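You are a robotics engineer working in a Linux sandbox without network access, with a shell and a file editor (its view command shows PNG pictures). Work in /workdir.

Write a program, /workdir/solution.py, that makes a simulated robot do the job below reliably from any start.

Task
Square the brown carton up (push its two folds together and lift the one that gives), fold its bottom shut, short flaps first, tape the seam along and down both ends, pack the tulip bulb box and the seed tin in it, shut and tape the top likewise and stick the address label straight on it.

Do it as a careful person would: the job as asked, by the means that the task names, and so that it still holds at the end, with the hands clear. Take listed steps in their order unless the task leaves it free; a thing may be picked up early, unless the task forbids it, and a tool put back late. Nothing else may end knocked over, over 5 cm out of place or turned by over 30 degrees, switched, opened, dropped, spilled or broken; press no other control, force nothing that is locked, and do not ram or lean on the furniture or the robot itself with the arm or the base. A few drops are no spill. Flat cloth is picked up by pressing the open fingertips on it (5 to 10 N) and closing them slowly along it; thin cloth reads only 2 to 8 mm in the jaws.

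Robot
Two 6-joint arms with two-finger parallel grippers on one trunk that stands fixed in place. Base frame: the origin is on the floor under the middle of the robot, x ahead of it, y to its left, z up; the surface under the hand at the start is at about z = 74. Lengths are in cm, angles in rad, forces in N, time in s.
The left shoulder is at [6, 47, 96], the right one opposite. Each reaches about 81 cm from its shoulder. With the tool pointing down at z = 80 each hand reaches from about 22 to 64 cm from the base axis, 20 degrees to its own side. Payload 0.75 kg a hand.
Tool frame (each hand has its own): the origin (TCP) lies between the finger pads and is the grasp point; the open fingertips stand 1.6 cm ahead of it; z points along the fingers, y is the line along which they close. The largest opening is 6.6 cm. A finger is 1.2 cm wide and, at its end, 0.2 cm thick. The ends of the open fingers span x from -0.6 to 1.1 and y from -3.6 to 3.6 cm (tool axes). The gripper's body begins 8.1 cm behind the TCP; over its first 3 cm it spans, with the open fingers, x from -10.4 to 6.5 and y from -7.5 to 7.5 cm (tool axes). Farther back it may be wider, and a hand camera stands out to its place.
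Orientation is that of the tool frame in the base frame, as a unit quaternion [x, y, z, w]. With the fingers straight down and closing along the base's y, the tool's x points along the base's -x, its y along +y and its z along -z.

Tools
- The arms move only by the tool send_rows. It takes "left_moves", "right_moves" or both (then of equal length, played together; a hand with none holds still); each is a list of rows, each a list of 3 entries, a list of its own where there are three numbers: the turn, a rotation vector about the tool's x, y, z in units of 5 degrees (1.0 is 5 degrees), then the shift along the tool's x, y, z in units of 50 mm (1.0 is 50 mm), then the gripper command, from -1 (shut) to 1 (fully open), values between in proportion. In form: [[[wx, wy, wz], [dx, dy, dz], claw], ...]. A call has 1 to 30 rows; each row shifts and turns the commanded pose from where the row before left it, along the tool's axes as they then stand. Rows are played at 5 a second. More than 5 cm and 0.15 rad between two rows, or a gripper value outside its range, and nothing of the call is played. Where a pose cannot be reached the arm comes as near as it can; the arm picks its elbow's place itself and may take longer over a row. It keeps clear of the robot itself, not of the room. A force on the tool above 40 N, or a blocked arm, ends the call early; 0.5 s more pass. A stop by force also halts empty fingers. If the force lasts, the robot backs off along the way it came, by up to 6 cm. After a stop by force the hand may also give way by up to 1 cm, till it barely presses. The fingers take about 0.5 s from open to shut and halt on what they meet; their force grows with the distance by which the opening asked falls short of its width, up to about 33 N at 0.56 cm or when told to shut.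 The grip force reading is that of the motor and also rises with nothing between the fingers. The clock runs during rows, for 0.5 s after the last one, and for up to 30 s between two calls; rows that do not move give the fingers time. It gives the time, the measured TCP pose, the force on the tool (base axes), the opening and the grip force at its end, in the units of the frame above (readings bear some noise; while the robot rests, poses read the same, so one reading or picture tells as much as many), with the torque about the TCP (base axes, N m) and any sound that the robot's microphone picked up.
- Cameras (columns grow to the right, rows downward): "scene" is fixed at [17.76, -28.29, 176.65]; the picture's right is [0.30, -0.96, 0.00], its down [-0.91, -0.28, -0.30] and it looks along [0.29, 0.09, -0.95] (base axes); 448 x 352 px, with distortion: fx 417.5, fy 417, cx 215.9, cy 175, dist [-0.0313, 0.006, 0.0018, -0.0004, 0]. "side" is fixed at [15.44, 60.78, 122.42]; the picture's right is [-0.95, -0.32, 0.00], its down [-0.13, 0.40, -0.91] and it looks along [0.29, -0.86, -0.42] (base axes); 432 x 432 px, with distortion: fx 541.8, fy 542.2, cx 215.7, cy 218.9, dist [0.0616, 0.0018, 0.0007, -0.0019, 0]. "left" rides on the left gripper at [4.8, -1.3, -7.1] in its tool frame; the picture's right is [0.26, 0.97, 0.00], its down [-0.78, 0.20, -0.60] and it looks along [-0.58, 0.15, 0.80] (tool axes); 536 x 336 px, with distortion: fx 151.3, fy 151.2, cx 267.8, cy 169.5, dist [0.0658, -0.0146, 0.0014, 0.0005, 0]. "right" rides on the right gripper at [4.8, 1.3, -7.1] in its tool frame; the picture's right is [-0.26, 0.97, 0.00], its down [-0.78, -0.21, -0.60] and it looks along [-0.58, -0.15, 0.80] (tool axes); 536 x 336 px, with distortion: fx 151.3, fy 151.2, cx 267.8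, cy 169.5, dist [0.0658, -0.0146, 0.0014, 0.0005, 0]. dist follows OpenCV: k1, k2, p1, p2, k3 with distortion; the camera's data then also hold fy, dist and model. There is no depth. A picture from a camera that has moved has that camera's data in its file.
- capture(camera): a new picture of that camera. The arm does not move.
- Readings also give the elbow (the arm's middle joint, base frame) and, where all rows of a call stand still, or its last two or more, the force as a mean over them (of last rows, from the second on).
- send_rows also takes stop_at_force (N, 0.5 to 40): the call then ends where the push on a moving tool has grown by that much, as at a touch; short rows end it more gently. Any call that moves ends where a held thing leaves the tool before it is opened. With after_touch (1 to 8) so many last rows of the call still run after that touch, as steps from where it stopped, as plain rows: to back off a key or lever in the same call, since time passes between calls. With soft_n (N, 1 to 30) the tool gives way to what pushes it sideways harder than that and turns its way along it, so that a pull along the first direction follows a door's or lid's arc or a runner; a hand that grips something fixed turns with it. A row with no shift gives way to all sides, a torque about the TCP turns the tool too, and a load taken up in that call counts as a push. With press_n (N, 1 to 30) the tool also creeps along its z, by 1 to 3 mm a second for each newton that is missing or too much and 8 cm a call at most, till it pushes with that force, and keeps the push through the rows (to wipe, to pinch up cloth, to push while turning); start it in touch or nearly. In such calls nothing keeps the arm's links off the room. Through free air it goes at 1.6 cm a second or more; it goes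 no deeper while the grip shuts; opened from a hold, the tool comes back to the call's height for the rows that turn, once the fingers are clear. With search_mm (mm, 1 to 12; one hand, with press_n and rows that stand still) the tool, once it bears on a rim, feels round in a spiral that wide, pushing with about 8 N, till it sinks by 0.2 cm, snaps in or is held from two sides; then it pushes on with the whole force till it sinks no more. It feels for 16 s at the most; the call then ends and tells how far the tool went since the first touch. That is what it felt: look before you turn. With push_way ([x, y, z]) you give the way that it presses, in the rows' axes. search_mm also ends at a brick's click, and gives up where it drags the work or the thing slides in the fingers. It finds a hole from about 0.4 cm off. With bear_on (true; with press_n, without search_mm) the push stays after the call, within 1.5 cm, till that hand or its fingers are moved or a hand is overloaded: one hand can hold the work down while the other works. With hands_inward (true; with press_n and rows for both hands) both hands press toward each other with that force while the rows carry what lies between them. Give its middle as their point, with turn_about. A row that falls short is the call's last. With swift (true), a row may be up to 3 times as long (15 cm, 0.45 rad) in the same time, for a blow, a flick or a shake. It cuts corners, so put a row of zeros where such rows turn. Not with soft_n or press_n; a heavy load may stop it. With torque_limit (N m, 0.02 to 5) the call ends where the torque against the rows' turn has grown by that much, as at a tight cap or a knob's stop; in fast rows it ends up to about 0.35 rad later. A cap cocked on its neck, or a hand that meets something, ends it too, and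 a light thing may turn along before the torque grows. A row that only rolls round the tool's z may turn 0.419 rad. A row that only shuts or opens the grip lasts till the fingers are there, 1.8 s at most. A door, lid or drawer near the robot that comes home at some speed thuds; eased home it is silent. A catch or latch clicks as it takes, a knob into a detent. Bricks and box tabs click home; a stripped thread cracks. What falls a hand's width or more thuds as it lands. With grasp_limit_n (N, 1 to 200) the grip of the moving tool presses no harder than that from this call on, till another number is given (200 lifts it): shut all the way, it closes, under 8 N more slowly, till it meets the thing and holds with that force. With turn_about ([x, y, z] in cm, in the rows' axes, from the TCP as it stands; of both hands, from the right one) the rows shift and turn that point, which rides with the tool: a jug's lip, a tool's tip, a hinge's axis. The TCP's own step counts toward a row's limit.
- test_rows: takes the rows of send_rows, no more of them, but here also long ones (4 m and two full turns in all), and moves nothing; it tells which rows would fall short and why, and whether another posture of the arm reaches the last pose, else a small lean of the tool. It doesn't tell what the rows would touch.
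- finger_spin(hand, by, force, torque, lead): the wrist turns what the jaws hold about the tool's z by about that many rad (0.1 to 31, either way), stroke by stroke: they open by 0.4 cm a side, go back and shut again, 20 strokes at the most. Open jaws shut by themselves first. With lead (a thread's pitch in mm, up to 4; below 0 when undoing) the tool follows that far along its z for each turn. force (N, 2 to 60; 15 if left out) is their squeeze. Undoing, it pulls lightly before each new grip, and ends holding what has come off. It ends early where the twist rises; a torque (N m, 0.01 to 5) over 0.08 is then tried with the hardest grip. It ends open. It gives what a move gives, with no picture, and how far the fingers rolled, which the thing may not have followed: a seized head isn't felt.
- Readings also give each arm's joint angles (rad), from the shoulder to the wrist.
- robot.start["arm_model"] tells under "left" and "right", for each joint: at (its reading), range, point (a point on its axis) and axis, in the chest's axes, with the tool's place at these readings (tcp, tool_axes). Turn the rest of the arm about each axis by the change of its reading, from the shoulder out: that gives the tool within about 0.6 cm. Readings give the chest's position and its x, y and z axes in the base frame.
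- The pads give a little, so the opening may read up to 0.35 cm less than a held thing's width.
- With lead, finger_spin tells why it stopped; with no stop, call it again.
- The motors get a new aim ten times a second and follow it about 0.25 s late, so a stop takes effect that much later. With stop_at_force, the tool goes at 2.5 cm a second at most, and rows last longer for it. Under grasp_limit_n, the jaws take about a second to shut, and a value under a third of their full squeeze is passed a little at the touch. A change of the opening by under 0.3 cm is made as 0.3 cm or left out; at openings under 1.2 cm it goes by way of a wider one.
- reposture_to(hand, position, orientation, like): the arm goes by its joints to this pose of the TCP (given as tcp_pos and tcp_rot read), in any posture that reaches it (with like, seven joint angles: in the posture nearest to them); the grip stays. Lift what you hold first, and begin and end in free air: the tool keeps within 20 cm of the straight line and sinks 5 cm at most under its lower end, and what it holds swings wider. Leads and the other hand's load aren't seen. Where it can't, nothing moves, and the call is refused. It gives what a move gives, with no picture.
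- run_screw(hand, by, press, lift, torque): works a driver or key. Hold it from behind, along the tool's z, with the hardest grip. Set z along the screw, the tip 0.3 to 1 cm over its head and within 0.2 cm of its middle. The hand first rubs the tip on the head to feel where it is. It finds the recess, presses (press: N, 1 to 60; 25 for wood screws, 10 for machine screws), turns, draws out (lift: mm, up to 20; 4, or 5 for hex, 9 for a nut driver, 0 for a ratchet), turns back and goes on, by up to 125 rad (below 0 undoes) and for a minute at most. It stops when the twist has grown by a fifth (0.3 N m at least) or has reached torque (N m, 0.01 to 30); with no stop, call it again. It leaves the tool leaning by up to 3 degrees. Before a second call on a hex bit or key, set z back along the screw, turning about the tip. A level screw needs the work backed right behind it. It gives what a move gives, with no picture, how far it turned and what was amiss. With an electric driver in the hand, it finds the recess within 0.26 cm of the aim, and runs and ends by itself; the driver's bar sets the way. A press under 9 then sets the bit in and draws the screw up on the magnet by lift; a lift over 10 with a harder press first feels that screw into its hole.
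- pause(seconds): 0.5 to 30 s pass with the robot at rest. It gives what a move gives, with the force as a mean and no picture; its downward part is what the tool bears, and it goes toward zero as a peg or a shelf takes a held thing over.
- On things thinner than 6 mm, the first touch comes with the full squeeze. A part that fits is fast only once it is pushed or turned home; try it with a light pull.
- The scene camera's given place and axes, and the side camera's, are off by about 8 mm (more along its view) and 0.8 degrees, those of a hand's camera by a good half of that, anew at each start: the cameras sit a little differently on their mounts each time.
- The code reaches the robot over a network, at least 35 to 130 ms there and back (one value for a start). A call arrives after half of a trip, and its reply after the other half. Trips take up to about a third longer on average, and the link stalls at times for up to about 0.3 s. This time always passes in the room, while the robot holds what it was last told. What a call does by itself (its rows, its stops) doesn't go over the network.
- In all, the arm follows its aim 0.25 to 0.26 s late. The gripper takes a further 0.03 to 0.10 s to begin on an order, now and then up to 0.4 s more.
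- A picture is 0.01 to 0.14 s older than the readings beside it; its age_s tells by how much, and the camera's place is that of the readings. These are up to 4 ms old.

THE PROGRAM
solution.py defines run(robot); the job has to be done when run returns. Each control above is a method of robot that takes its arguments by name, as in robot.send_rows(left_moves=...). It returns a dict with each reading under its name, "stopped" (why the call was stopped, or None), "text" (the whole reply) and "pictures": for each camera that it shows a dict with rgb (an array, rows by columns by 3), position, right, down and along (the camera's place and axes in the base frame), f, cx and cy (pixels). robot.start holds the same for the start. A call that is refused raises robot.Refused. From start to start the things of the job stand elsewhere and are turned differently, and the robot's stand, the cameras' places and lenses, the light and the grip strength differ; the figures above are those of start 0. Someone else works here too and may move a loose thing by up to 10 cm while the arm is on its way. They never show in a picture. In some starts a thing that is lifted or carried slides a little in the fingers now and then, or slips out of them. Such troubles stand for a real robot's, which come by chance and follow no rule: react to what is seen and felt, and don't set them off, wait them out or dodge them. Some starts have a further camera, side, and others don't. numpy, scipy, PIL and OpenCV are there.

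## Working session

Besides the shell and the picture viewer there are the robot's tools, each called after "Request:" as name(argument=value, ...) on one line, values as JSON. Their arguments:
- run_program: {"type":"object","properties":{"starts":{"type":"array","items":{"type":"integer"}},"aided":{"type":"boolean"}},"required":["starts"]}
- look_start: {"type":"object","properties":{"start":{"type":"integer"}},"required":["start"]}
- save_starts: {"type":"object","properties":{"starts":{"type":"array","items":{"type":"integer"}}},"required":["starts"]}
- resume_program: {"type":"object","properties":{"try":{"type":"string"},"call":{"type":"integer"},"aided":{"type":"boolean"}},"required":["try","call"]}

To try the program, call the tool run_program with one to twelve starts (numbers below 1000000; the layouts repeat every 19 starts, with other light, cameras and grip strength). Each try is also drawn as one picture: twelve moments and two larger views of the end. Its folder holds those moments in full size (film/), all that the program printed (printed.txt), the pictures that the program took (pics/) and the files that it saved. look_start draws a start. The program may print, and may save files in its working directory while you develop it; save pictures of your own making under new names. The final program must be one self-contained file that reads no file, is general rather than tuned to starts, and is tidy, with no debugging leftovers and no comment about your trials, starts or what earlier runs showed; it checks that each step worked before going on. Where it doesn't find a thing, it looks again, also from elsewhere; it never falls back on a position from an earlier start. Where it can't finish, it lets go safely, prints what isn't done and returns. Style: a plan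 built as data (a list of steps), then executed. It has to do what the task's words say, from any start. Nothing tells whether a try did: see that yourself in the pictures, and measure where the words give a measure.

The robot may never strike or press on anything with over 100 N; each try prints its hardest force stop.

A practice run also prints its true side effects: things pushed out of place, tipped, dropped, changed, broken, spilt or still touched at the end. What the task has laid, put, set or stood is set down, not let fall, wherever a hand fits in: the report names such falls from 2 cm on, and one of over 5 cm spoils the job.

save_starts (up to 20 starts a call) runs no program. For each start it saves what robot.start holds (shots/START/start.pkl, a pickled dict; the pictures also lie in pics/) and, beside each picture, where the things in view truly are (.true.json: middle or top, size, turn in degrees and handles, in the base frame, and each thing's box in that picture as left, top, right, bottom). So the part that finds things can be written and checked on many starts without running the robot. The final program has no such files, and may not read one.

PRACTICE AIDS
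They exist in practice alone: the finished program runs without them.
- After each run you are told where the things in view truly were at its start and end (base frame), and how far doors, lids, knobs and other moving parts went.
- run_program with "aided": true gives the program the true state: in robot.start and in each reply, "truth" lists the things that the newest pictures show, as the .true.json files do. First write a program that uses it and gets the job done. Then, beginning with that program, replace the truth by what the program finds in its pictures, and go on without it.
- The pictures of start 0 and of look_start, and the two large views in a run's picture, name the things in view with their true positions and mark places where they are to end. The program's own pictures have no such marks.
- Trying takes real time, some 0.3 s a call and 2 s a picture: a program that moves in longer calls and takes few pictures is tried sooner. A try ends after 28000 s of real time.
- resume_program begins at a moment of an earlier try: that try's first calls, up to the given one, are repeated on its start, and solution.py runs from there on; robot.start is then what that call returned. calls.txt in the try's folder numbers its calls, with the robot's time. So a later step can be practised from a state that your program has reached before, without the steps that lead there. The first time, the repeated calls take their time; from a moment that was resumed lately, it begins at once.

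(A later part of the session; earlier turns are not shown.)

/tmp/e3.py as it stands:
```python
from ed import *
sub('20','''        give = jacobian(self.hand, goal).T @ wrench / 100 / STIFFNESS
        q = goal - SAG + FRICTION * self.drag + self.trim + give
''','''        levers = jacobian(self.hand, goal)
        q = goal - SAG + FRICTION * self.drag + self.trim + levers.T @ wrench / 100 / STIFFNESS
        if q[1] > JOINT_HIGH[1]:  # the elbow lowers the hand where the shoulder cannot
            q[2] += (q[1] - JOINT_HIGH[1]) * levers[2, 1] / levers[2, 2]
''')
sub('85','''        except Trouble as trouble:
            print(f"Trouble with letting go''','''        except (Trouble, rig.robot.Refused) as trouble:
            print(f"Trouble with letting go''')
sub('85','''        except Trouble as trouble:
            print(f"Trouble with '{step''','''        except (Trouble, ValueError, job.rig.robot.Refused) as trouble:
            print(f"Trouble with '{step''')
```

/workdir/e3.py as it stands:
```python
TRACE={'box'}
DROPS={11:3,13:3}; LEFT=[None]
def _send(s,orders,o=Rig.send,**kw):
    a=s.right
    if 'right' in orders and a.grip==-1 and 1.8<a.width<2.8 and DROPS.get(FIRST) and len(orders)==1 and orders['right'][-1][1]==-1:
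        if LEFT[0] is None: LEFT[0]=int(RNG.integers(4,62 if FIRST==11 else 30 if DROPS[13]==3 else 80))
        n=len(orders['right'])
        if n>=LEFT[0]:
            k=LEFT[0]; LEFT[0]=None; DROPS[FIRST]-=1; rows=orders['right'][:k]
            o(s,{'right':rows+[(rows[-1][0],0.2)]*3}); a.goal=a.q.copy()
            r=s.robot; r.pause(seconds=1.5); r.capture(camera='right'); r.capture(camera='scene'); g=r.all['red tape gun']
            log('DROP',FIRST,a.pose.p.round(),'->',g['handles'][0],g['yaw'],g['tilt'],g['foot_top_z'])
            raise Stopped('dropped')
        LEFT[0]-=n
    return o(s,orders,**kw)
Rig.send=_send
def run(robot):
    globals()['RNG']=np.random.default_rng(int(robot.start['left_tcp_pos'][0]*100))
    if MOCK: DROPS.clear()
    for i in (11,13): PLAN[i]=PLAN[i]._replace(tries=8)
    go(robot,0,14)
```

```bash
cd /workdir; sed -n '76,300p' src/30_camera.py; cat runs/126_start127/log.txt; W=200 ./lg.sh 126_start135 1 7
```

```text
    def sample(self, image, points):
        """The image's values at a two-dimensional array of points."""
        where = np.clip(self.pixel(points), -9, 2000).astype(np.float32)
        return cv2.remap(image, where[..., 0], where[..., 1], cv2.INTER_LINEAR)


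def floor_grid(z=TABLE, cell=CELL):
    x, y = np.meshgrid(np.arange(85, 10, -cell), np.arange(50, -85, -cell), indexing="ij")
    return np.stack([x, y, np.full_like(x, z)], -1)


def morph(mask, operation, radius):
    size = 2 * int(radius) + 1
    disk = cv2.getStructuringElement(cv2.MORPH_ELLIPSE, (size, size))
    return cv2.morphologyEx(mask.astype(np.uint8), operation, disk) > 0


def largest(mask):
    labels, count = ndimage.label(mask)
    return labels == 1 + np.argmax(np.bincount(labels.ravel())[1:]) if count else mask


def blur(image, sigma):
    return cv2.GaussianBlur(image.astype(np.float32), (0, 0), sigma)


def is_green(log):
    return (log[..., 1] - log[..., 0] > 0.13) & (log[..., 1] - log[..., 2] > 0.05)


def is_brown(log):
    warmth = log[..., 0] - log[..., 1]
    return (warmth > 0.08) & (warmth < 0.45) & (log[..., 1] - log[..., 2] > 0.2)


def table_map(scene):
    """Points on the table and the flat carton, and which of them are that."""
    points = floor_grid()
    log = scene.sample(scene.log, points)
    card = morph(largest(morph(is_brown(log), cv2.MORPH_OPEN, 4)), cv2.MORPH_CLOSE, 8)
    wood = largest(morph(is_green(log), cv2.MORPH_CLOSE, 2))
    points[..., 2] += blur(morph(card, cv2.MORPH_DILATE, 1), 2)
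    return points, morph(morph(wood | card, cv2.MORPH_CLOSE, 3), cv2.MORPH_ERODE, 4)


def drift(points, camera):
    """How what is seen at points of a level plane drifts as the camera shifts and turns."""
    ray = points - camera
    move = np.concatenate([np.broadcast_to(np.eye(3), (len(ray), 3, 3)), np.cross(np.eye(3), ray[:, None])], 1)
    return move[..., :2] - ray[:, None, :2] * move[..., 2:] / ray[:, None, 2:]


def mismatch(scene, picture, flat, points, usable, scale):
    """Normal equations, in both cameras' poses, of the difference between their top views."""
    ray = points - picture.p
    near = norm(ray, axis=-1)
    seen = (usable & (picture.sample(flat, points) > 0.9) & (-ray[..., 2] > 0.33 * near)).astype(np.float32)
    if seen.sum() * CELL**2 < 300:
        return None
    crop = ndimage.find_objects(seen.astype(int))[0]
    points, seen, shrink = points[crop], seen[crop], max(1, int(scale / CELL / 1.2))

    def small(image):
        size = (image.shape[1] // shrink, image.shape[0] // shrink)
        return cv2.resize(image.astype(np.float32), size, interpolation=cv2.INTER_AREA)

    weight, cells = small(seen), small(points)
    cell, inside = abs(cells[0, 0, 0] - cells[1, 0, 0]), weight > 0.9

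    def features(source):
        log = small(source.sample(source.log, points) * seen[..., None])
        hue, light, wide = (blur(layer, k * scale / cell) / np.maximum(blur(weight, k * scale / cell), 1e-3) for
                            layer, k in ((log[..., 0] - log[..., 1], 1), (log.mean(-1), 1), (log.mean(-1), 3)))
        return np.stack([hue, light - wide], -1)

    ours, theirs = features(picture), features(scene)
    slope = -np.stack(np.gradient((ours + theirs) / 2, axis=(0, 1)), -1)[inside] / cell
    ours, theirs, cells = ours[inside], theirs[inside], cells[inside].astype(float)
    error = ours - theirs * np.clip((ours.std(0) + 0.01) / (theirs.std(0) + 0.01), 0.7, 1.4)
    error -= np.median(error, 0)
    J = np.einsum("nfk,npk->nfp", slope, np.concatenate([drift(cells, picture.p), -drift(cells, scene.p)], 1))
    noise = np.maximum(1.5 * np.median(np.abs(error), 0), 0.008) + 0.25 * scale * norm(slope, axis=-1)
    trust = np.minimum(1, 30 / small(near[crop])[inside])[:, None] * cell / max(scale, 0.5)
    weighted = (J * (trust**2 / 30 / (noise**2 + 0.25 * error**2))[..., None]).reshape(-1, 12)
    return weighted.T @ J.reshape(-1, 12), weighted.T @ error.ravel(), np.corrcoef(ours[:, 0], theirs[:, 0])[0, 1]


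def register(scene, picture, points, usable):
    """Move a hand picture's camera till its top view matches the scene's; give the fit's weights."""
    soft = blur(picture.log, 0.7)
    flat = morph(morph(is_green(soft) | is_brown(soft), cv2.MORPH_CLOSE, 2), cv2.MORPH_ERODE, 1).astype(np.float32)
    given, prior = Pose(picture.p, picture.R), np.diag(vec(1.5, 1.5, 1.5, 0.1, 0.1, 0.1) ** -2)
    for scale in (2.5, 1.2, 0.6, 0.3):
        for gain in (1.5, 1.5, 1.5, 1, 1):
            found = mismatch(scene, picture, flat, points, usable, scale)
            if found is None:
                return None
            H, slope, likeness = found
            moved = np.r_[picture.p - given.p, rotvec(picture.R @ given.R.T)]
            picture.nudge(gain * np.linalg.solve(H[:6, :6] + prior, slope[:6] - prior @ moved))
    return H if likeness > 0.8 else None


class Eyes:
    """Takes pictures and knows where the cameras truly are."""

    def __init__(self, rig):
        self.rig = rig
        self.scene_error = np.zeros(6)
        self.mounts, self.latest = {}, {}
        for hand, arm in rig.arms.items():
            picture, tool = Picture(rig.robot.start["pictures"][hand]), forward(hand, arm.q)
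            self.mounts[hand] = Pose(tool.R.T @ (picture.p - tool.p), tool.R.T @ picture.R)

    def capture(self, camera):
        return Picture(self.rig.robot.capture(camera=camera)["pictures"][camera])

    def joints(self, hand, picture):
        """The joint readings that go with a hand picture."""
        R = picture.R @ self.mounts[hand].R.T
        return inverse(hand, Pose(picture.p - R @ self.mounts[hand].p, R), self.rig.arms[hand].q)

    def camera(self, arm, q):
        tool, mount = arm.true(q), self.mounts[arm.hand]
        R = tool.R @ mount.R
        return Pose(tool.p + tool.R @ mount.p + R @ arm.mount[:3], R @ rot(arm.mount[3:]))

    def look(self, camera="scene"):
        """A picture with its camera's true place; the same one till an arm has moved."""
        moves, picture = self.latest.get(camera, (None, None))
        if moves == self.rig.moves:
            return picture
        picture = self.capture(camera)
        self.latest[camera] = self.rig.moves, picture
        if camera == "scene":
            picture.nudge(self.scene_error)
            picture.covered = not all(arm.parked for arm in self.rig.arms.values())
        else:
            picture.p, picture.R = self.camera(self.rig.arms[camera], self.joints(camera, picture))
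        return picture

    def survey(self, hand):
        """Find the hand camera's place, as the scene camera has it, in many postures."""
        scene, shots = self.capture("scene"), []
        for q in SURVEY[hand]:
            self.rig.swing(**{hand: vec(*q)})
            self.rig.stay(hand, rows=2)
            picture = self.capture(hand)
            shots.append((picture, self.joints(hand, picture)))
        self.rig.swing(**{hand: PARK[hand]})
        points, usable = table_map(scene)
        fits = [(picture, q, register(scene, picture, points, usable)) for picture, q in shots]
        return [(hand, q, Pose(picture.p, picture.R), H) for picture, q, H in fits if H is not None]

    def calibrate(self, views):
        """Fit the joints' offsets and the cameras' errors to surveyed views; give each view's misfit."""
        spread = np.r_[0.5, 0.5, 0.8, rad([0.5] * 3), np.tile(
            np.r_[rad([1.2, 0.4, 0.4, 3, 2, 2]), [0.15] * 3, 0.35, 0.35, 0.6, rad([0.35] * 3)], 2)]
        slack = np.diag(vec(0.1, 0.1, 0.1, 0.002, 0.002, 0.002) ** 2)
        terms = [(np.linalg.solve(H[:6, :6], H[:6, 6:]),
                  np.linalg.cholesky(np.linalg.inv(np.linalg.inv(H[:6, :6]) + slack)).T) for *_, H in views]

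        def errors(x):
            self.scene_error, *parts = np.split(x * spread, [6, 12, 15, 21, 27, 30])
            for i, arm in enumerate(self.rig.arms.values()):
                arm.offset, arm.base, arm.mount = parts[3 * i:3 * i + 3]
            found = []
            for (hand, q, seen, _), (coupling, weight) in zip(views, terms):
                model = self.camera(self.rig.arms[hand], q)
                error = np.r_[model.p - seen.p, rotvec(model.R @ seen.R.T)]
                found.append(weight @ (error + coupling @ self.scene_error))
            return np.array(found)

        x, trust = np.zeros(len(spread)), np.ones((len(views), 1))
        for _ in range(4):
            x = least_squares(lambda v: np.r_[(trust * errors(v)).ravel(), v], x, method="lm", xtol=1e-3).x
            misfit = (errors(x) ** 2).sum(1)
            trust = (1 + misfit[:, None] / 20) ** -0.5
        return misfit
## 0 calibrate the arms
   misfit [1. 3. 2. 2. 0. 0. 5. 1. 0.]
Trouble with 'calibrate the arms': the right views disagree
## 0 calibrate the arms
   misfit [1. 3. 2. 1. 1. 1. 8. 0.]
Trouble with 'calibrate the arms': the right views disagree
GAVE UP at 0
## 1 find the things
 see label (47.6,0.6,-7) m=0.89 #57 err [ 0.6 -0.1] -0
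 see tape gun (30.9,-54.4,-1) [-0. -0.] m=0.80 #57 err [ 0.9 -0.2] 1
 see lying carton (37.1,-9.5,-80) [2.1] m=0.98 #57 | front err [0.4 0.2] -0.9
 see tulip bulb box (35.7,-0.4,171) m=0.82 #57 err [0.5 0. ] -1
 see seed tin (40.8,13.4,-0) m=1.00 #57 err [ 0.7 -0.2] -23
 places {'gun': '(30.9,-54.4,-1)', 'flat': '(34.0,-6.0,-92)', 'bottom': '(34.1,-13.3,-69)', 'packing': '(31.9,-6.0,-80)', 'top': '(34.7,-11.9,-72)'} from (37.1,-9.5,-80) leaflet [('(75.2,-29.3,90)', a
== 2 call 57 t 88
## 2 stand the tulip bulb box out of the way
 see tulip bulb box (35.7,-0.4,171) m=0.82 #57 err [0.5 0. ] -1
 az 3.7
 see tulip bulb box (35.9,-0.6,171) m=0.85 #62 err [ 0.7 -0.2] -1
 l tip [35.7 -0.4 79.2] err [-0.03 0.06 -0.28] [ 0.5 0.1 -0.2] F [-2. 3. 2.] w 5.12
 l tip [44. 26. 79.2] err [-0.01 -0.14 0.07] [-0.2 0.6 -0.1] F [ 1. -0. 0.] w 5.12
 see tulip bulb box (44.3,25.9,170) m=0.92 #75 err [ 0.9 -0.1] -1
== 3 call 75 t 139
## 3 stand the seed tin out of the way
 see seed tin (40.8,13.4,-0) m=1.00 #75 err [ 0.7 -0.2] -23
 az 4.2
 see seed tin (40.8,13.3,-0) m=1.00 #83 err [ 0.7 -0.3] -23
 l tip [40.8 13.4 79.7] err [0.04 0.04 0.2 ] [-0.6 -0.2 0.2] F [ 0. -2. 8.] w 5.44
 l tip [46. 16. 79.7] err [-0. 0.12 0.21] [ 0.4 -0.2 0. ] F [-1. 2. 5.] w 5.44
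 see seed tin (46.0,16.1,-0) m=1.00 #96 err [ 0.6 -0.2] -23
== 4 call 96 t 169
## 4 slide the flat carton to where there is room
 see lying carton (37.1,-9.5,-80) [2.3] m=0.99 #96 | 
 see lying carton (35.1,-5.9,-96) [2.5] m=0.98 #111 | c=[ 33. -24.1 74.9] yaw=-95 ez=0.00 a=[ 1. -0.09 0. ]
== 5 call 111 t 193
## 5 push the folds together and lift one
 see lying carton (35.1,-5.9,-96) [2.5] m=0.98 #111 | c=[ 33. -24.1 74.9] yaw=-95 ez=0.00 a=[ 1. -0.09 0. ]
 [ 120 ["stopped in row 8 (left hand): the force on the tool changed by as much as was asked
 [ 123 ["stopped in row 8 (right hand): the force on the tool changed by as much as was asked
 l tip [35.5 -5.1 73.9] err [-0.56 -0.35 -0.01] [ 0. -0.2 -0.7] F [ 2. 10. 0.] w 0.0
 r tip [ 31.5 -41.8 74.3] err [0.73 0.2 0.47] [-0. -1.5 -0.2] F [ -0. -10. -0.] w 0.0
 l tip [35.2 -5.1 73.9] err [-0.42 -0.45 0.35] [-0.3 -0.3 -0.6] F [-4. 10. 0.] w 0.0
 r tip [ 31.8 -39.4 82.2] err [0.42 0.63 0.71] [ 0.8 -1.5 0.1] F [-1. -5. -2.] w 0.0
 l tip [35.2 -5.1 73.9] err [-0.47 -0.53 0.33] [-0.1 -0.4 -0.9] F [-4. 7. -0.] w 0.0
 r tip [ 32.5 -32.1 87.8] err [0.13 0.44 0.73] [ 0.8 -1.3 0.1] F [-3. -4. 0.] w 0.0
 see lying carton (35.0,-5.5,-96) [23.3] m=0.81 #146 | c=[ 32.8 -23.2 77.2] yaw=-95 ez=0.00 a=[ 1. -0.09 0. ] front err [0.4 0.2] -0.7
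== 6 call 146 t 249
## 6 square the carton up
 see lying carton (35.0,-5.5,-96) [22.4] m=0.80 #153 | c=[ 32.8 -23.2 77.2] yaw=-95 ez=0.00 a=[ 1. -0.09 0. ] front err [0.4 0.2] -0.6
 [ 159 ['stopped in row 3 (left hand): the force on the tool passed its limit at 42 N (the readings are from after the stop)
Trouble with 'square the carton up': stopped in row 3 (left hand): the force on the tool passed its limit at 42 N (the readings are from after the stop)
## 6 square the carton up
 see lying carton (35.0,-5.5,-96) [23.1] m=0.79 #175 | c=[ 32.8 -23.2 77.2] yaw=-95 ez=0.00 a=[ 1. -0.09 0. ] front err [0.4 0.2] -0.6
 [ 181 ['stopped in row 3 (left hand): the force on the tool passed its limit at 42 N (the readings are from after the stop)
Trouble with 'square the carton up': stopped in row 3 (left hand): the force on the tool passed its limit at 42 N (the readings are from after the stop)
## 6 square the carton up
 see lying carton (35.0,-5.5,-96) [22.9] m=0.81 #197 | c=[ 32.8 -23.2 77.2] yaw=-95 ez=0.00 a=[ 1. -0.09 0. ] front err [0.4 0.2] -0.7
 [ 203 ['stopped in row 3 (left hand): the force on the tool passed its limit at 49 N (the readings are from after the stop)
Trouble with 'square the carton up': stopped in row 3 (left hand): the force on the tool passed its limit at 49 N (the readings are from after the stop)
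GAVE UP at 6
```

```bash
cd /workdir && wc -l src/*.py && cat mk.py && cat e.py && grep -n "truth" src/*.py dev.py | head -30
```

```text
   219 src/10_geometry.py
   263 src/20_rig.py
   254 src/30_camera.py
   102 src/35_fit.py
   116 src/40_things.py
   201 src/45_job.py
   212 src/55_square.py
   189 src/60_close.py
   221 src/65_tape.py
   192 src/70_pack.py
    97 src/75_label.py
   209 src/80_plan.py
   301 src/85_steps.py
  2576 total
# mk.py EXP [N... | RUN:CK] : build solution.py from src/*.py + dev.py + EXP; dry-run it
import sys,glob,base64,subprocess,os
s=''.join(open(f).read() for f in sorted(glob.glob('src/[0-8]*.py')))+open('dev.py').read(); a=sys.argv[2:]
if a and ':' in a[0]:
    r,c=a[0].split(':'); d=(glob.glob(f'runs/{r}') or glob.glob(f'runs/{int(r):03d}_*'))[0]
    s+=f"SAVED={base64.b64encode(open(f'{d}/ck_{c}.bin','rb').read())!r}\n"
    print(os.path.basename(d),[l for l in open(d+'/log.txt') if f'== {c} ' in l][-1:]); a=[str(int(d.split('start')[-1])%19)]
open('solution.py','w').write(s+open(sys.argv[1]).read())
if a: subprocess.run(['python3','mock2.py',*a])
TRACE={'tube','box','gun','label','roller'}
def run(robot):
    go(robot)
dev.py:11:    def __init__(s,robot,n=0): s.r=robot; s.n=n; s.start=robot.start; s.Refused=robot.Refused; s.truth={}; s.all={}; s.t=0; s.pics=0; s.note(robot.start)
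dev.py:13:        if isinstance(r.get('truth'),list) and r['truth']: s.truth={t['name']:t for t in r['truth']}; s.all.update(s.truth)
dev.py:22:            ex=[l[:200] for l in r.get('text','').split('\n') if l.strip() and 'stops so far' not in l and not l.startswith(('t:','left_','right_','left joints','right joints','chest ','truth','picture'))] if k!='capture' else []
dev.py:59:    for c in cams or ('scene',): r.truth={}; r.capture(camera=c); T.update(r.truth)
dev.py:60:    r.truth=T; log('   ',tag,describe(T)); return T
dev.py:68:    r=job.rig.robot; T=r.truth; s=f"   see {name} {pl(place) if place else ''} {np.round(extras,1) if len(extras) else ''} m={match:.2f} #{r.n}"
dev.py:98:            L=job.rig.left; r.truth={}; r.capture(camera='scene'); T=r.truth; s=''
dev.py:140:    b=job.box; r=job.rig.robot; r.truth={}; r.capture(camera='scene'); T=r.truth; s=''
```

```bash
cd /workdir && cat dev.py && grep -n "trace\|report" src/*.py | cut -c1-210
```

```text
# ---------------- development harness (not part of the final program)
import warnings; warnings.simplefilter("ignore")
import os,pickle,base64,zlib,time,traceback,io
np.set_printoptions(suppress=True,precision=2,linewidth=200)
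_print=print
MOCK=bool(os.environ.get('MOCK')); TRACE=set(); LOG=[]
def log(*a,end='\n'): LOG.append(' '.join(map(str,a))+end); MOCK and _print(*a,end=end)
def flush():
    if not MOCK: open('log.txt','w').write(''.join(LOG))
class Proxy:
    def __init__(s,robot,n=0): s.r=robot; s.n=n; s.start=robot.start; s.Refused=robot.Refused; s.truth={}; s.all={}; s.t=0; s.pics=0; s.note(robot.start)
    def note(s,r):
        if isinstance(r.get('truth'),list) and r['truth']: s.truth={t['name']:t for t in r['truth']}; s.all.update(s.truth)
        if 'left_tcp_pos' in r: s.last=r; s.t=r.get('t',0)
    def __getattr__(s,k):
        if k.startswith('__') or k=='r': raise AttributeError(k)
        def f(**kw):
            s.n+=1
            try: r=getattr(s.r,k)(**kw)
            except s.Refused as e: log('  REFUSED',s.n,k,kw.get('hand'),np.round(s.last[kw['hand']+'_joint angles'],2) if 'hand' in kw else '',np.round(kw.get('like',0),2),e); raise
            s.note(r); s.pics+=k=='capture'
            ex=[l[:200] for l in r.get('text','').split('\n') if l.strip() and 'stops so far' not in l and not l.startswith(('t:','left_','right_','left joints','right joints','chest ','truth','picture'))] if k!='capture' else []
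            if ex and not MOCK: log('  [',s.n,ex,']') if 'heard' not in ex[0] or len(ex)>1 else log(ex[0][7:].upper(),end=' ')
            return r
        return f
    def __getstate__(s): return {'n':s.n,'all':s.all,'last':{k:v for k,v in s.last.items() if k!='pictures'}}
Eyes.__getstate__=lambda s:{**s.__dict__,'latest':{}}
class _P(pickle.Pickler):
    def persistent_id(s,o):
        if isinstance(o,(type,type(log))) and globals().get(o.__name__) is o and o.__module__==__name__: return o.__name__
class _U(pickle.Unpickler):
    def persistent_load(s,n): return globals()[n]
def ck(job,name):
    if not MOCK: f=io.BytesIO(); _P(f).dump(job); open(f'ck_{name}.bin','wb').write(zlib.compress(f.getvalue()))
    log(f'== {name} call {job.rig.robot.n} t {job.rig.robot.t:.0f}'); flush()
def restore(robot):
    job=_U(io.BytesIO(zlib.decompress(base64.b64decode(SAVED)))).load(); old=job.rig.robot.__dict__
    if MOCK: robot.load(old['last'],old['all'],{h:a.sent for h,a in job.rig.arms.items()})
    job.rig.robot=Proxy(robot,old['n']); job.rig.robot.all={**old['all'],**job.rig.robot.all}; job.rig.robot.last=old['last']; job.rig.heard=''; job.__dict__.setdefault('holding',False); job.places.setdefault('gun',job.gun); [a.__dict__.setdefault('unsure',False) for a in job.rig.arms.values()]; return job
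def show(job,*hands,tag=''):
    for h in hands:
        a=job.rig.arms[h]; p,t=a.pose,a.target
        log(f' {tag}{h[0]} tip',tip_of(t).round(1),'err',(tip_of(p)-tip_of(t)).round(2),deg(rotvec(p.R@t.R.T)).round(1),'F',a.force.round(0),'w',a.width)
def tbox(T):
    T={k[13:]:v for k,v in T.items() if k.startswith('brown carton')}
    ax=lambda **S:unit(sum(s*vec(*T[n.replace('_',' ')]['axis']) for n,s in S.items() if n.replace('_',' ') in T))
    a=ax(left_wall=-1,right_wall=-1,back_wall=-1)
    e=ax(front_bottom_flap=-1,back_bottom_flap=1,front_top_flap=1,back_top_flap=-1)
    u=ax(left_bottom_flap=1,right_bottom_flap=-1,left_top_flap=-1,right_top_flap=1)
    c=np.mean([vec(*T[n]['centre'])+d for n,d in (('left wall',10.68*e),('right wall',-10.68*e),('back wall',-7.68*u),('',7.68*u)) if n in T],0)
    e=unit(e-a*(a@e)); return c,np.column_stack([e,a,np.cross(e,a)]),deg(np.arccos(e@u))
def describe(T):
    s=' '.join(f"{n[13:].replace(' wall','W').replace(' bottom flap','B').replace(' top flap','T')}={t['now']:.0f}" for n,t in sorted(T.items()) if "now" in t and (abs(t["now"])>2.5 or "wall" in n) and n[13:] not in ("back wall","right wall"))
    try: c,R,th=tbox(T); s+=f" c={c.round(1)} yaw={wrap(azimuth(R[:,0])+90,180)-90:.0f} ez={R[2,0]:.2f} a={R[:,1].round(2)}"
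    except Exception: pass
    return s
def state(job,*cams,tag=''):
    r=job.rig.robot; T={}
    for c in cams or ('scene',): r.truth={}; r.capture(camera=c); T.update(r.truth)
    r.truth=T; log('   ',tag,describe(T)); return T
def gun_pose(job,cam='right'):
    r=job.rig.robot
    if cam: r.capture(camera=cam)
    g=r.all['red tape gun']; P=job.rig.right.pose; h=vec(*g['handles'][0]); d=vec(*g['centre'])-h
    w=unit(np.cross(d,P.R[:,1])); u=turn(w,-deg(np.arctan2(1.8,9.35)))@unit(d); G=np.column_stack([u,np.cross(w,u),w]); return Pose(P.R.T@(h-P.p),P.R.T@G)
pl=lambda p:f"({p.p[0]:.1f},{p.p[1]:.1f},{p.yaw:.0f})"
def report(job,name,place,extras,match,picture):
    r=job.rig.robot; T=r.truth; s=f"   see {name} {pl(place) if place else ''} {np.round(extras,1) if len(extras) else ''} m={match:.2f} #{r.n}"
    try:
        if name=='held': h=gun_pose(job,None); s+=f" true {deg(np.arctan2(h.R[0,0],h.R[2,0])):.1f} {(h.R.T@h.p).round(1)} roller err {(held_pose(*extras).p+held_pose(*extras).R@ROLLER-h.p-h.R@ROLLER).round(1)}"
        elif 'carton' in name:
            s+=' | '+describe(T); w=T['brown carton']
            if name[0]=='l': s+=f" front err {(place.at(LONG)-w['centre'])[:2].round(1)} {wrap(place.yaw-w['yaw'],90):.1f}"
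            else: l=place.local(vec(*w['centre'])); s+=f" wall {l.round(1)} {wrap(place.yaw-w['yaw'],180):.1f}"
        else:
            t=T[{'label':'address label','tape gun':'red tape gun'}.get(name,name)]; c=t['handles'][0] if name=='tape gun' else t['centre']
            s+=f" err {(place.p-c)[:2].round(1)} {wrap(place.yaw-t['yaw'],90):.0f}"
    except Exception as e: pass
    log(s)
Job.report=report
def trace(job,k,*a):
    arm=job.rig.right; box=job.box; r=job.rig.robot
    if k=='step':
        if a[0]>FIRST: ck(job,str(a[0])); globals()['FIRST']=a[0]
        log('##',a[0],PLAN[a[0]].what)
        if MOCK: r.r.step=a[0]
        return
    if k=='places': log('   places',{n:pl(p) for n,p in job.places.items()},'from',pl(job.flat),'leaflet',[(pl(b.place),b.half.round()) for b in job.leaflet[:1]]); return
    if k in('misfit','floor','az','pinch'): log('  ',k,*[np.round(x,{'misfit':0,'az':2}.get(k,1)) for x in a]); return
    if MOCK: return
    if k=='hands': show(job,*HANDS); return
    aided=bool(r.all) and k in TRACE
    if k=='roller':
        f=lambda P:box.local(P.p+P.R@arm.lever).round(1); s=''
        if aided: h=gun_pose(job); P=arm.pose; G=box.R.T@P.R@h.R; s=f"true {box.local(P.p+P.R@(h.p+h.R@ROLLER)).round(1)} lean {deg(np.arctan2(G[0,0],-G[2,0])):.0f}"
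        log('  ',f(arm.target),f(arm.pose),(box.R.T@arm.force).round(),arm.width,s,'Mz',round(-100*arm.pose.R[:,2]@r.last['right_moment']))
        if 'slide' in TRACE:
            L=job.rig.left; r.truth={}; r.capture(camera='scene'); T=r.truth; s=''
            try: c,R,th=tbox(T); s=f"box {box.local(c).round(1)} yaw {wrap(azimuth(R[:,0])-box.yaw,180):.0f} ez {R[2,0]:.2f} "+' '.join(f"{n[13]}{n.split()[-2][0].upper()}{t['now']:.0f}" for n,t in sorted(T.items()) if 'flap' in n and 'now' in t)
            except Exception: pass
            log('        L',box.local(tip_of(L.pose)).round(1),(box.R.T@L.force).round(),s)
            job.rolls=getattr(job,'rolls',0)+1
            if job.rolls==globals().get('ROLLS'): raise KeyError('enough')
        return
    if k=='item': show(job,'left')
    if not aided: return
    if k in('box','tube'): show(job,*HANDS); state(job,'scene')
    if k=='label': r.capture(camera='scene'); l=r.all['address label']; log('   label',box.local(vec(*l['centre'])).round(1),round(wrap(l['yaw']+90-box.yaw)),l['tilt'],l['foot_top_z'])
    if k=='item': r.capture(camera='left'); t=r.all[a[0].name]; log('    item',t['centre'],t['yaw'],t['tilt'],box and box.local(vec(*t['centre'])).round(1))
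    if k=='gun': r.capture(camera='right'); g=r.all['red tape gun']; log('  gun',g['handles'][0],g['yaw'],g['tilt'],g['foot_top_z']); show(job,'right')
Job.trace=trace

def go(robot,first=0,last=99,job=None):
    global print
    job=job or (restore(robot) if 'SAVED' in globals() else Job(Proxy(robot))); globals()['JOB']=job
    if MOCK: robot.job=job
    def print(*a): log(*a); MOCK or _print(*a)
    try:
        globals()['FIRST']=first
        n=carry_out(job,PLAN[:last],first)
        if n<len(PLAN[:last]): print('GAVE UP at',n)
        else: ck(job,str(n))
    except Exception as e:
        if MOCK: raise
        print('CRASH',repr(e)[:200]); log(traceback.format_exc())
    flush(); return job
DATA=[]
def _note(s,r,hands,o=Rig.note):
    if not MOCK and not r['stopped']:
        for h in hands:
            a=s.arms[h]; q=np.delete(r[h+'_joint angles'],2)*JOINT_SIGN[h]; c=inverse(h,a.sent,q)
            if c is not None: DATA.append(np.r_[FIRST,s.robot.n,h=='right',q,c,a.goal,r[h+'_ft_force'],r[h+'_moment'],a.push,a.lever,a.weight*a.centre])
    return o(s,r,hands)
Rig.note=_note
_flush=flush
def flush():
    _flush()
    if not MOCK: np.save('data.npy',np.array(DATA))
def trace_both(job,tag):
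    b=job.box; r=job.rig.robot; r.truth={}; r.capture(camera='scene'); T=r.truth; s=''
    try: c,R,th=tbox(T); s=f"box {b.local(c).round(1)} yaw {wrap(azimuth(R[:,0])-b.yaw,180):.0f} tilt {deg(b.R.T@R[:,1])[:2].round()} th {th:.0f} "+' '.join(f"{n[13]}{n.split()[-2][0].upper()}{t['now']:.0f}" for n,t in sorted(T.items()) if 'flap' in n and 'now' in t and abs(t['now'])>2)
    except Exception: pass
    log(tag,*[f"{b.local(tip_of(a.pose)).round(1)} F{(-b.R.T@a.force).round()}" for a in job.rig.arms.values()],job.rig.right.width,job.rig.right.squeeze,s)
src/45_job.py:50:            self.report(name, place, extras, match, picture)
src/45_job.py:135:        self.report(item.name, seen, (), match, picture)
src/45_job.py:143:        self.trace("floor", shown.sum() * CELL**2, (~shown).sum() * CELL**2)
src/45_job.py:193:        self.report("held", None, x, match, pictures[0])
src/55_square.py:83:        job.trace("hands")
src/55_square.py:99:    job.trace("hands")
src/55_square.py:139:    job.trace("tube")
src/55_square.py:147:            job.trace("tube")
src/55_square.py:155:    job.trace("tube")
src/55_square.py:204:    job.trace("hands")
src/55_square.py:208:    job.trace("hands")
src/60_close.py:54:    job.trace("box")
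src/60_close.py:56:    job.trace("box")
src/60_close.py:88:        job.trace("az", z, width, rig.right.width, rig.right.pose.p[2] - height)
src/60_close.py:133:            job.trace("az", angle, lag(), sink)
src/65_tape.py:116:        self.job.trace("roller")
src/65_tape.py:214:    job.trace("gun")
src/65_tape.py:217:    job.trace("gun")
src/70_pack.py:25:        job.trace("az", [rig.arms[hand].posture(paths[hand])[0] for hand in HANDS], job.clearance(hand_points(paths["left"]), job.box), job.clearance(hand_points(paths["right"]), job.box))
src/70_pack.py:42:    job.trace("box")
src/70_pack.py:46:    job.trace("box")
src/70_pack.py:68:    job.trace("box")
src/70_pack.py:99:    job.trace("box")
src/70_pack.py:137:    job.trace("az", job.clearance(hand_points(path[:2]), item))
src/70_pack.py:145:    job.trace("item", item)
src/70_pack.py:156:        job.trace("item", item)
src/75_label.py:39:    job.trace("label")
src/75_label.py:47:        job.trace("label")
src/75_label.py:49:        job.report("label", seen, (), match, None)
src/75_label.py:81:    job.trace("label")
src/75_label.py:86:        job.trace("label")
src/75_label.py:88:        job.trace("label")
src/75_label.py:89:        job.trace("az", norm(rig.right.pose.p - anchor), deg(np.arcsin(peel[0].R[2, 2])))
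src/75_label.py:97:    job.trace("label")
src/85_steps.py:10:    job.trace("misfit", misfit)
src/85_steps.py:26:    job.trace("places")
src/85_steps.py:77:    job.trace("pinch", way, dislike(way))
src/85_steps.py:116:        job.trace("box")
src/85_steps.py:118:    job.trace("box")
src/85_steps.py:125:        job.trace("box")
src/85_steps.py:193:    job.trace("az", job.box.local(job.places["labelling"].p), job.places["labelling"].yaw - job.box.yaw)
src/85_steps.py:201:    job.trace("az", grip[:2], label_strain(job, job.box, *grip), grip[3], job.rig.left.posture(to_label(job.label, *grip[:2]) + to_carton(job.box, grip[0]))[0])
src/85_steps.py:282:        job.trace("step", done)
```

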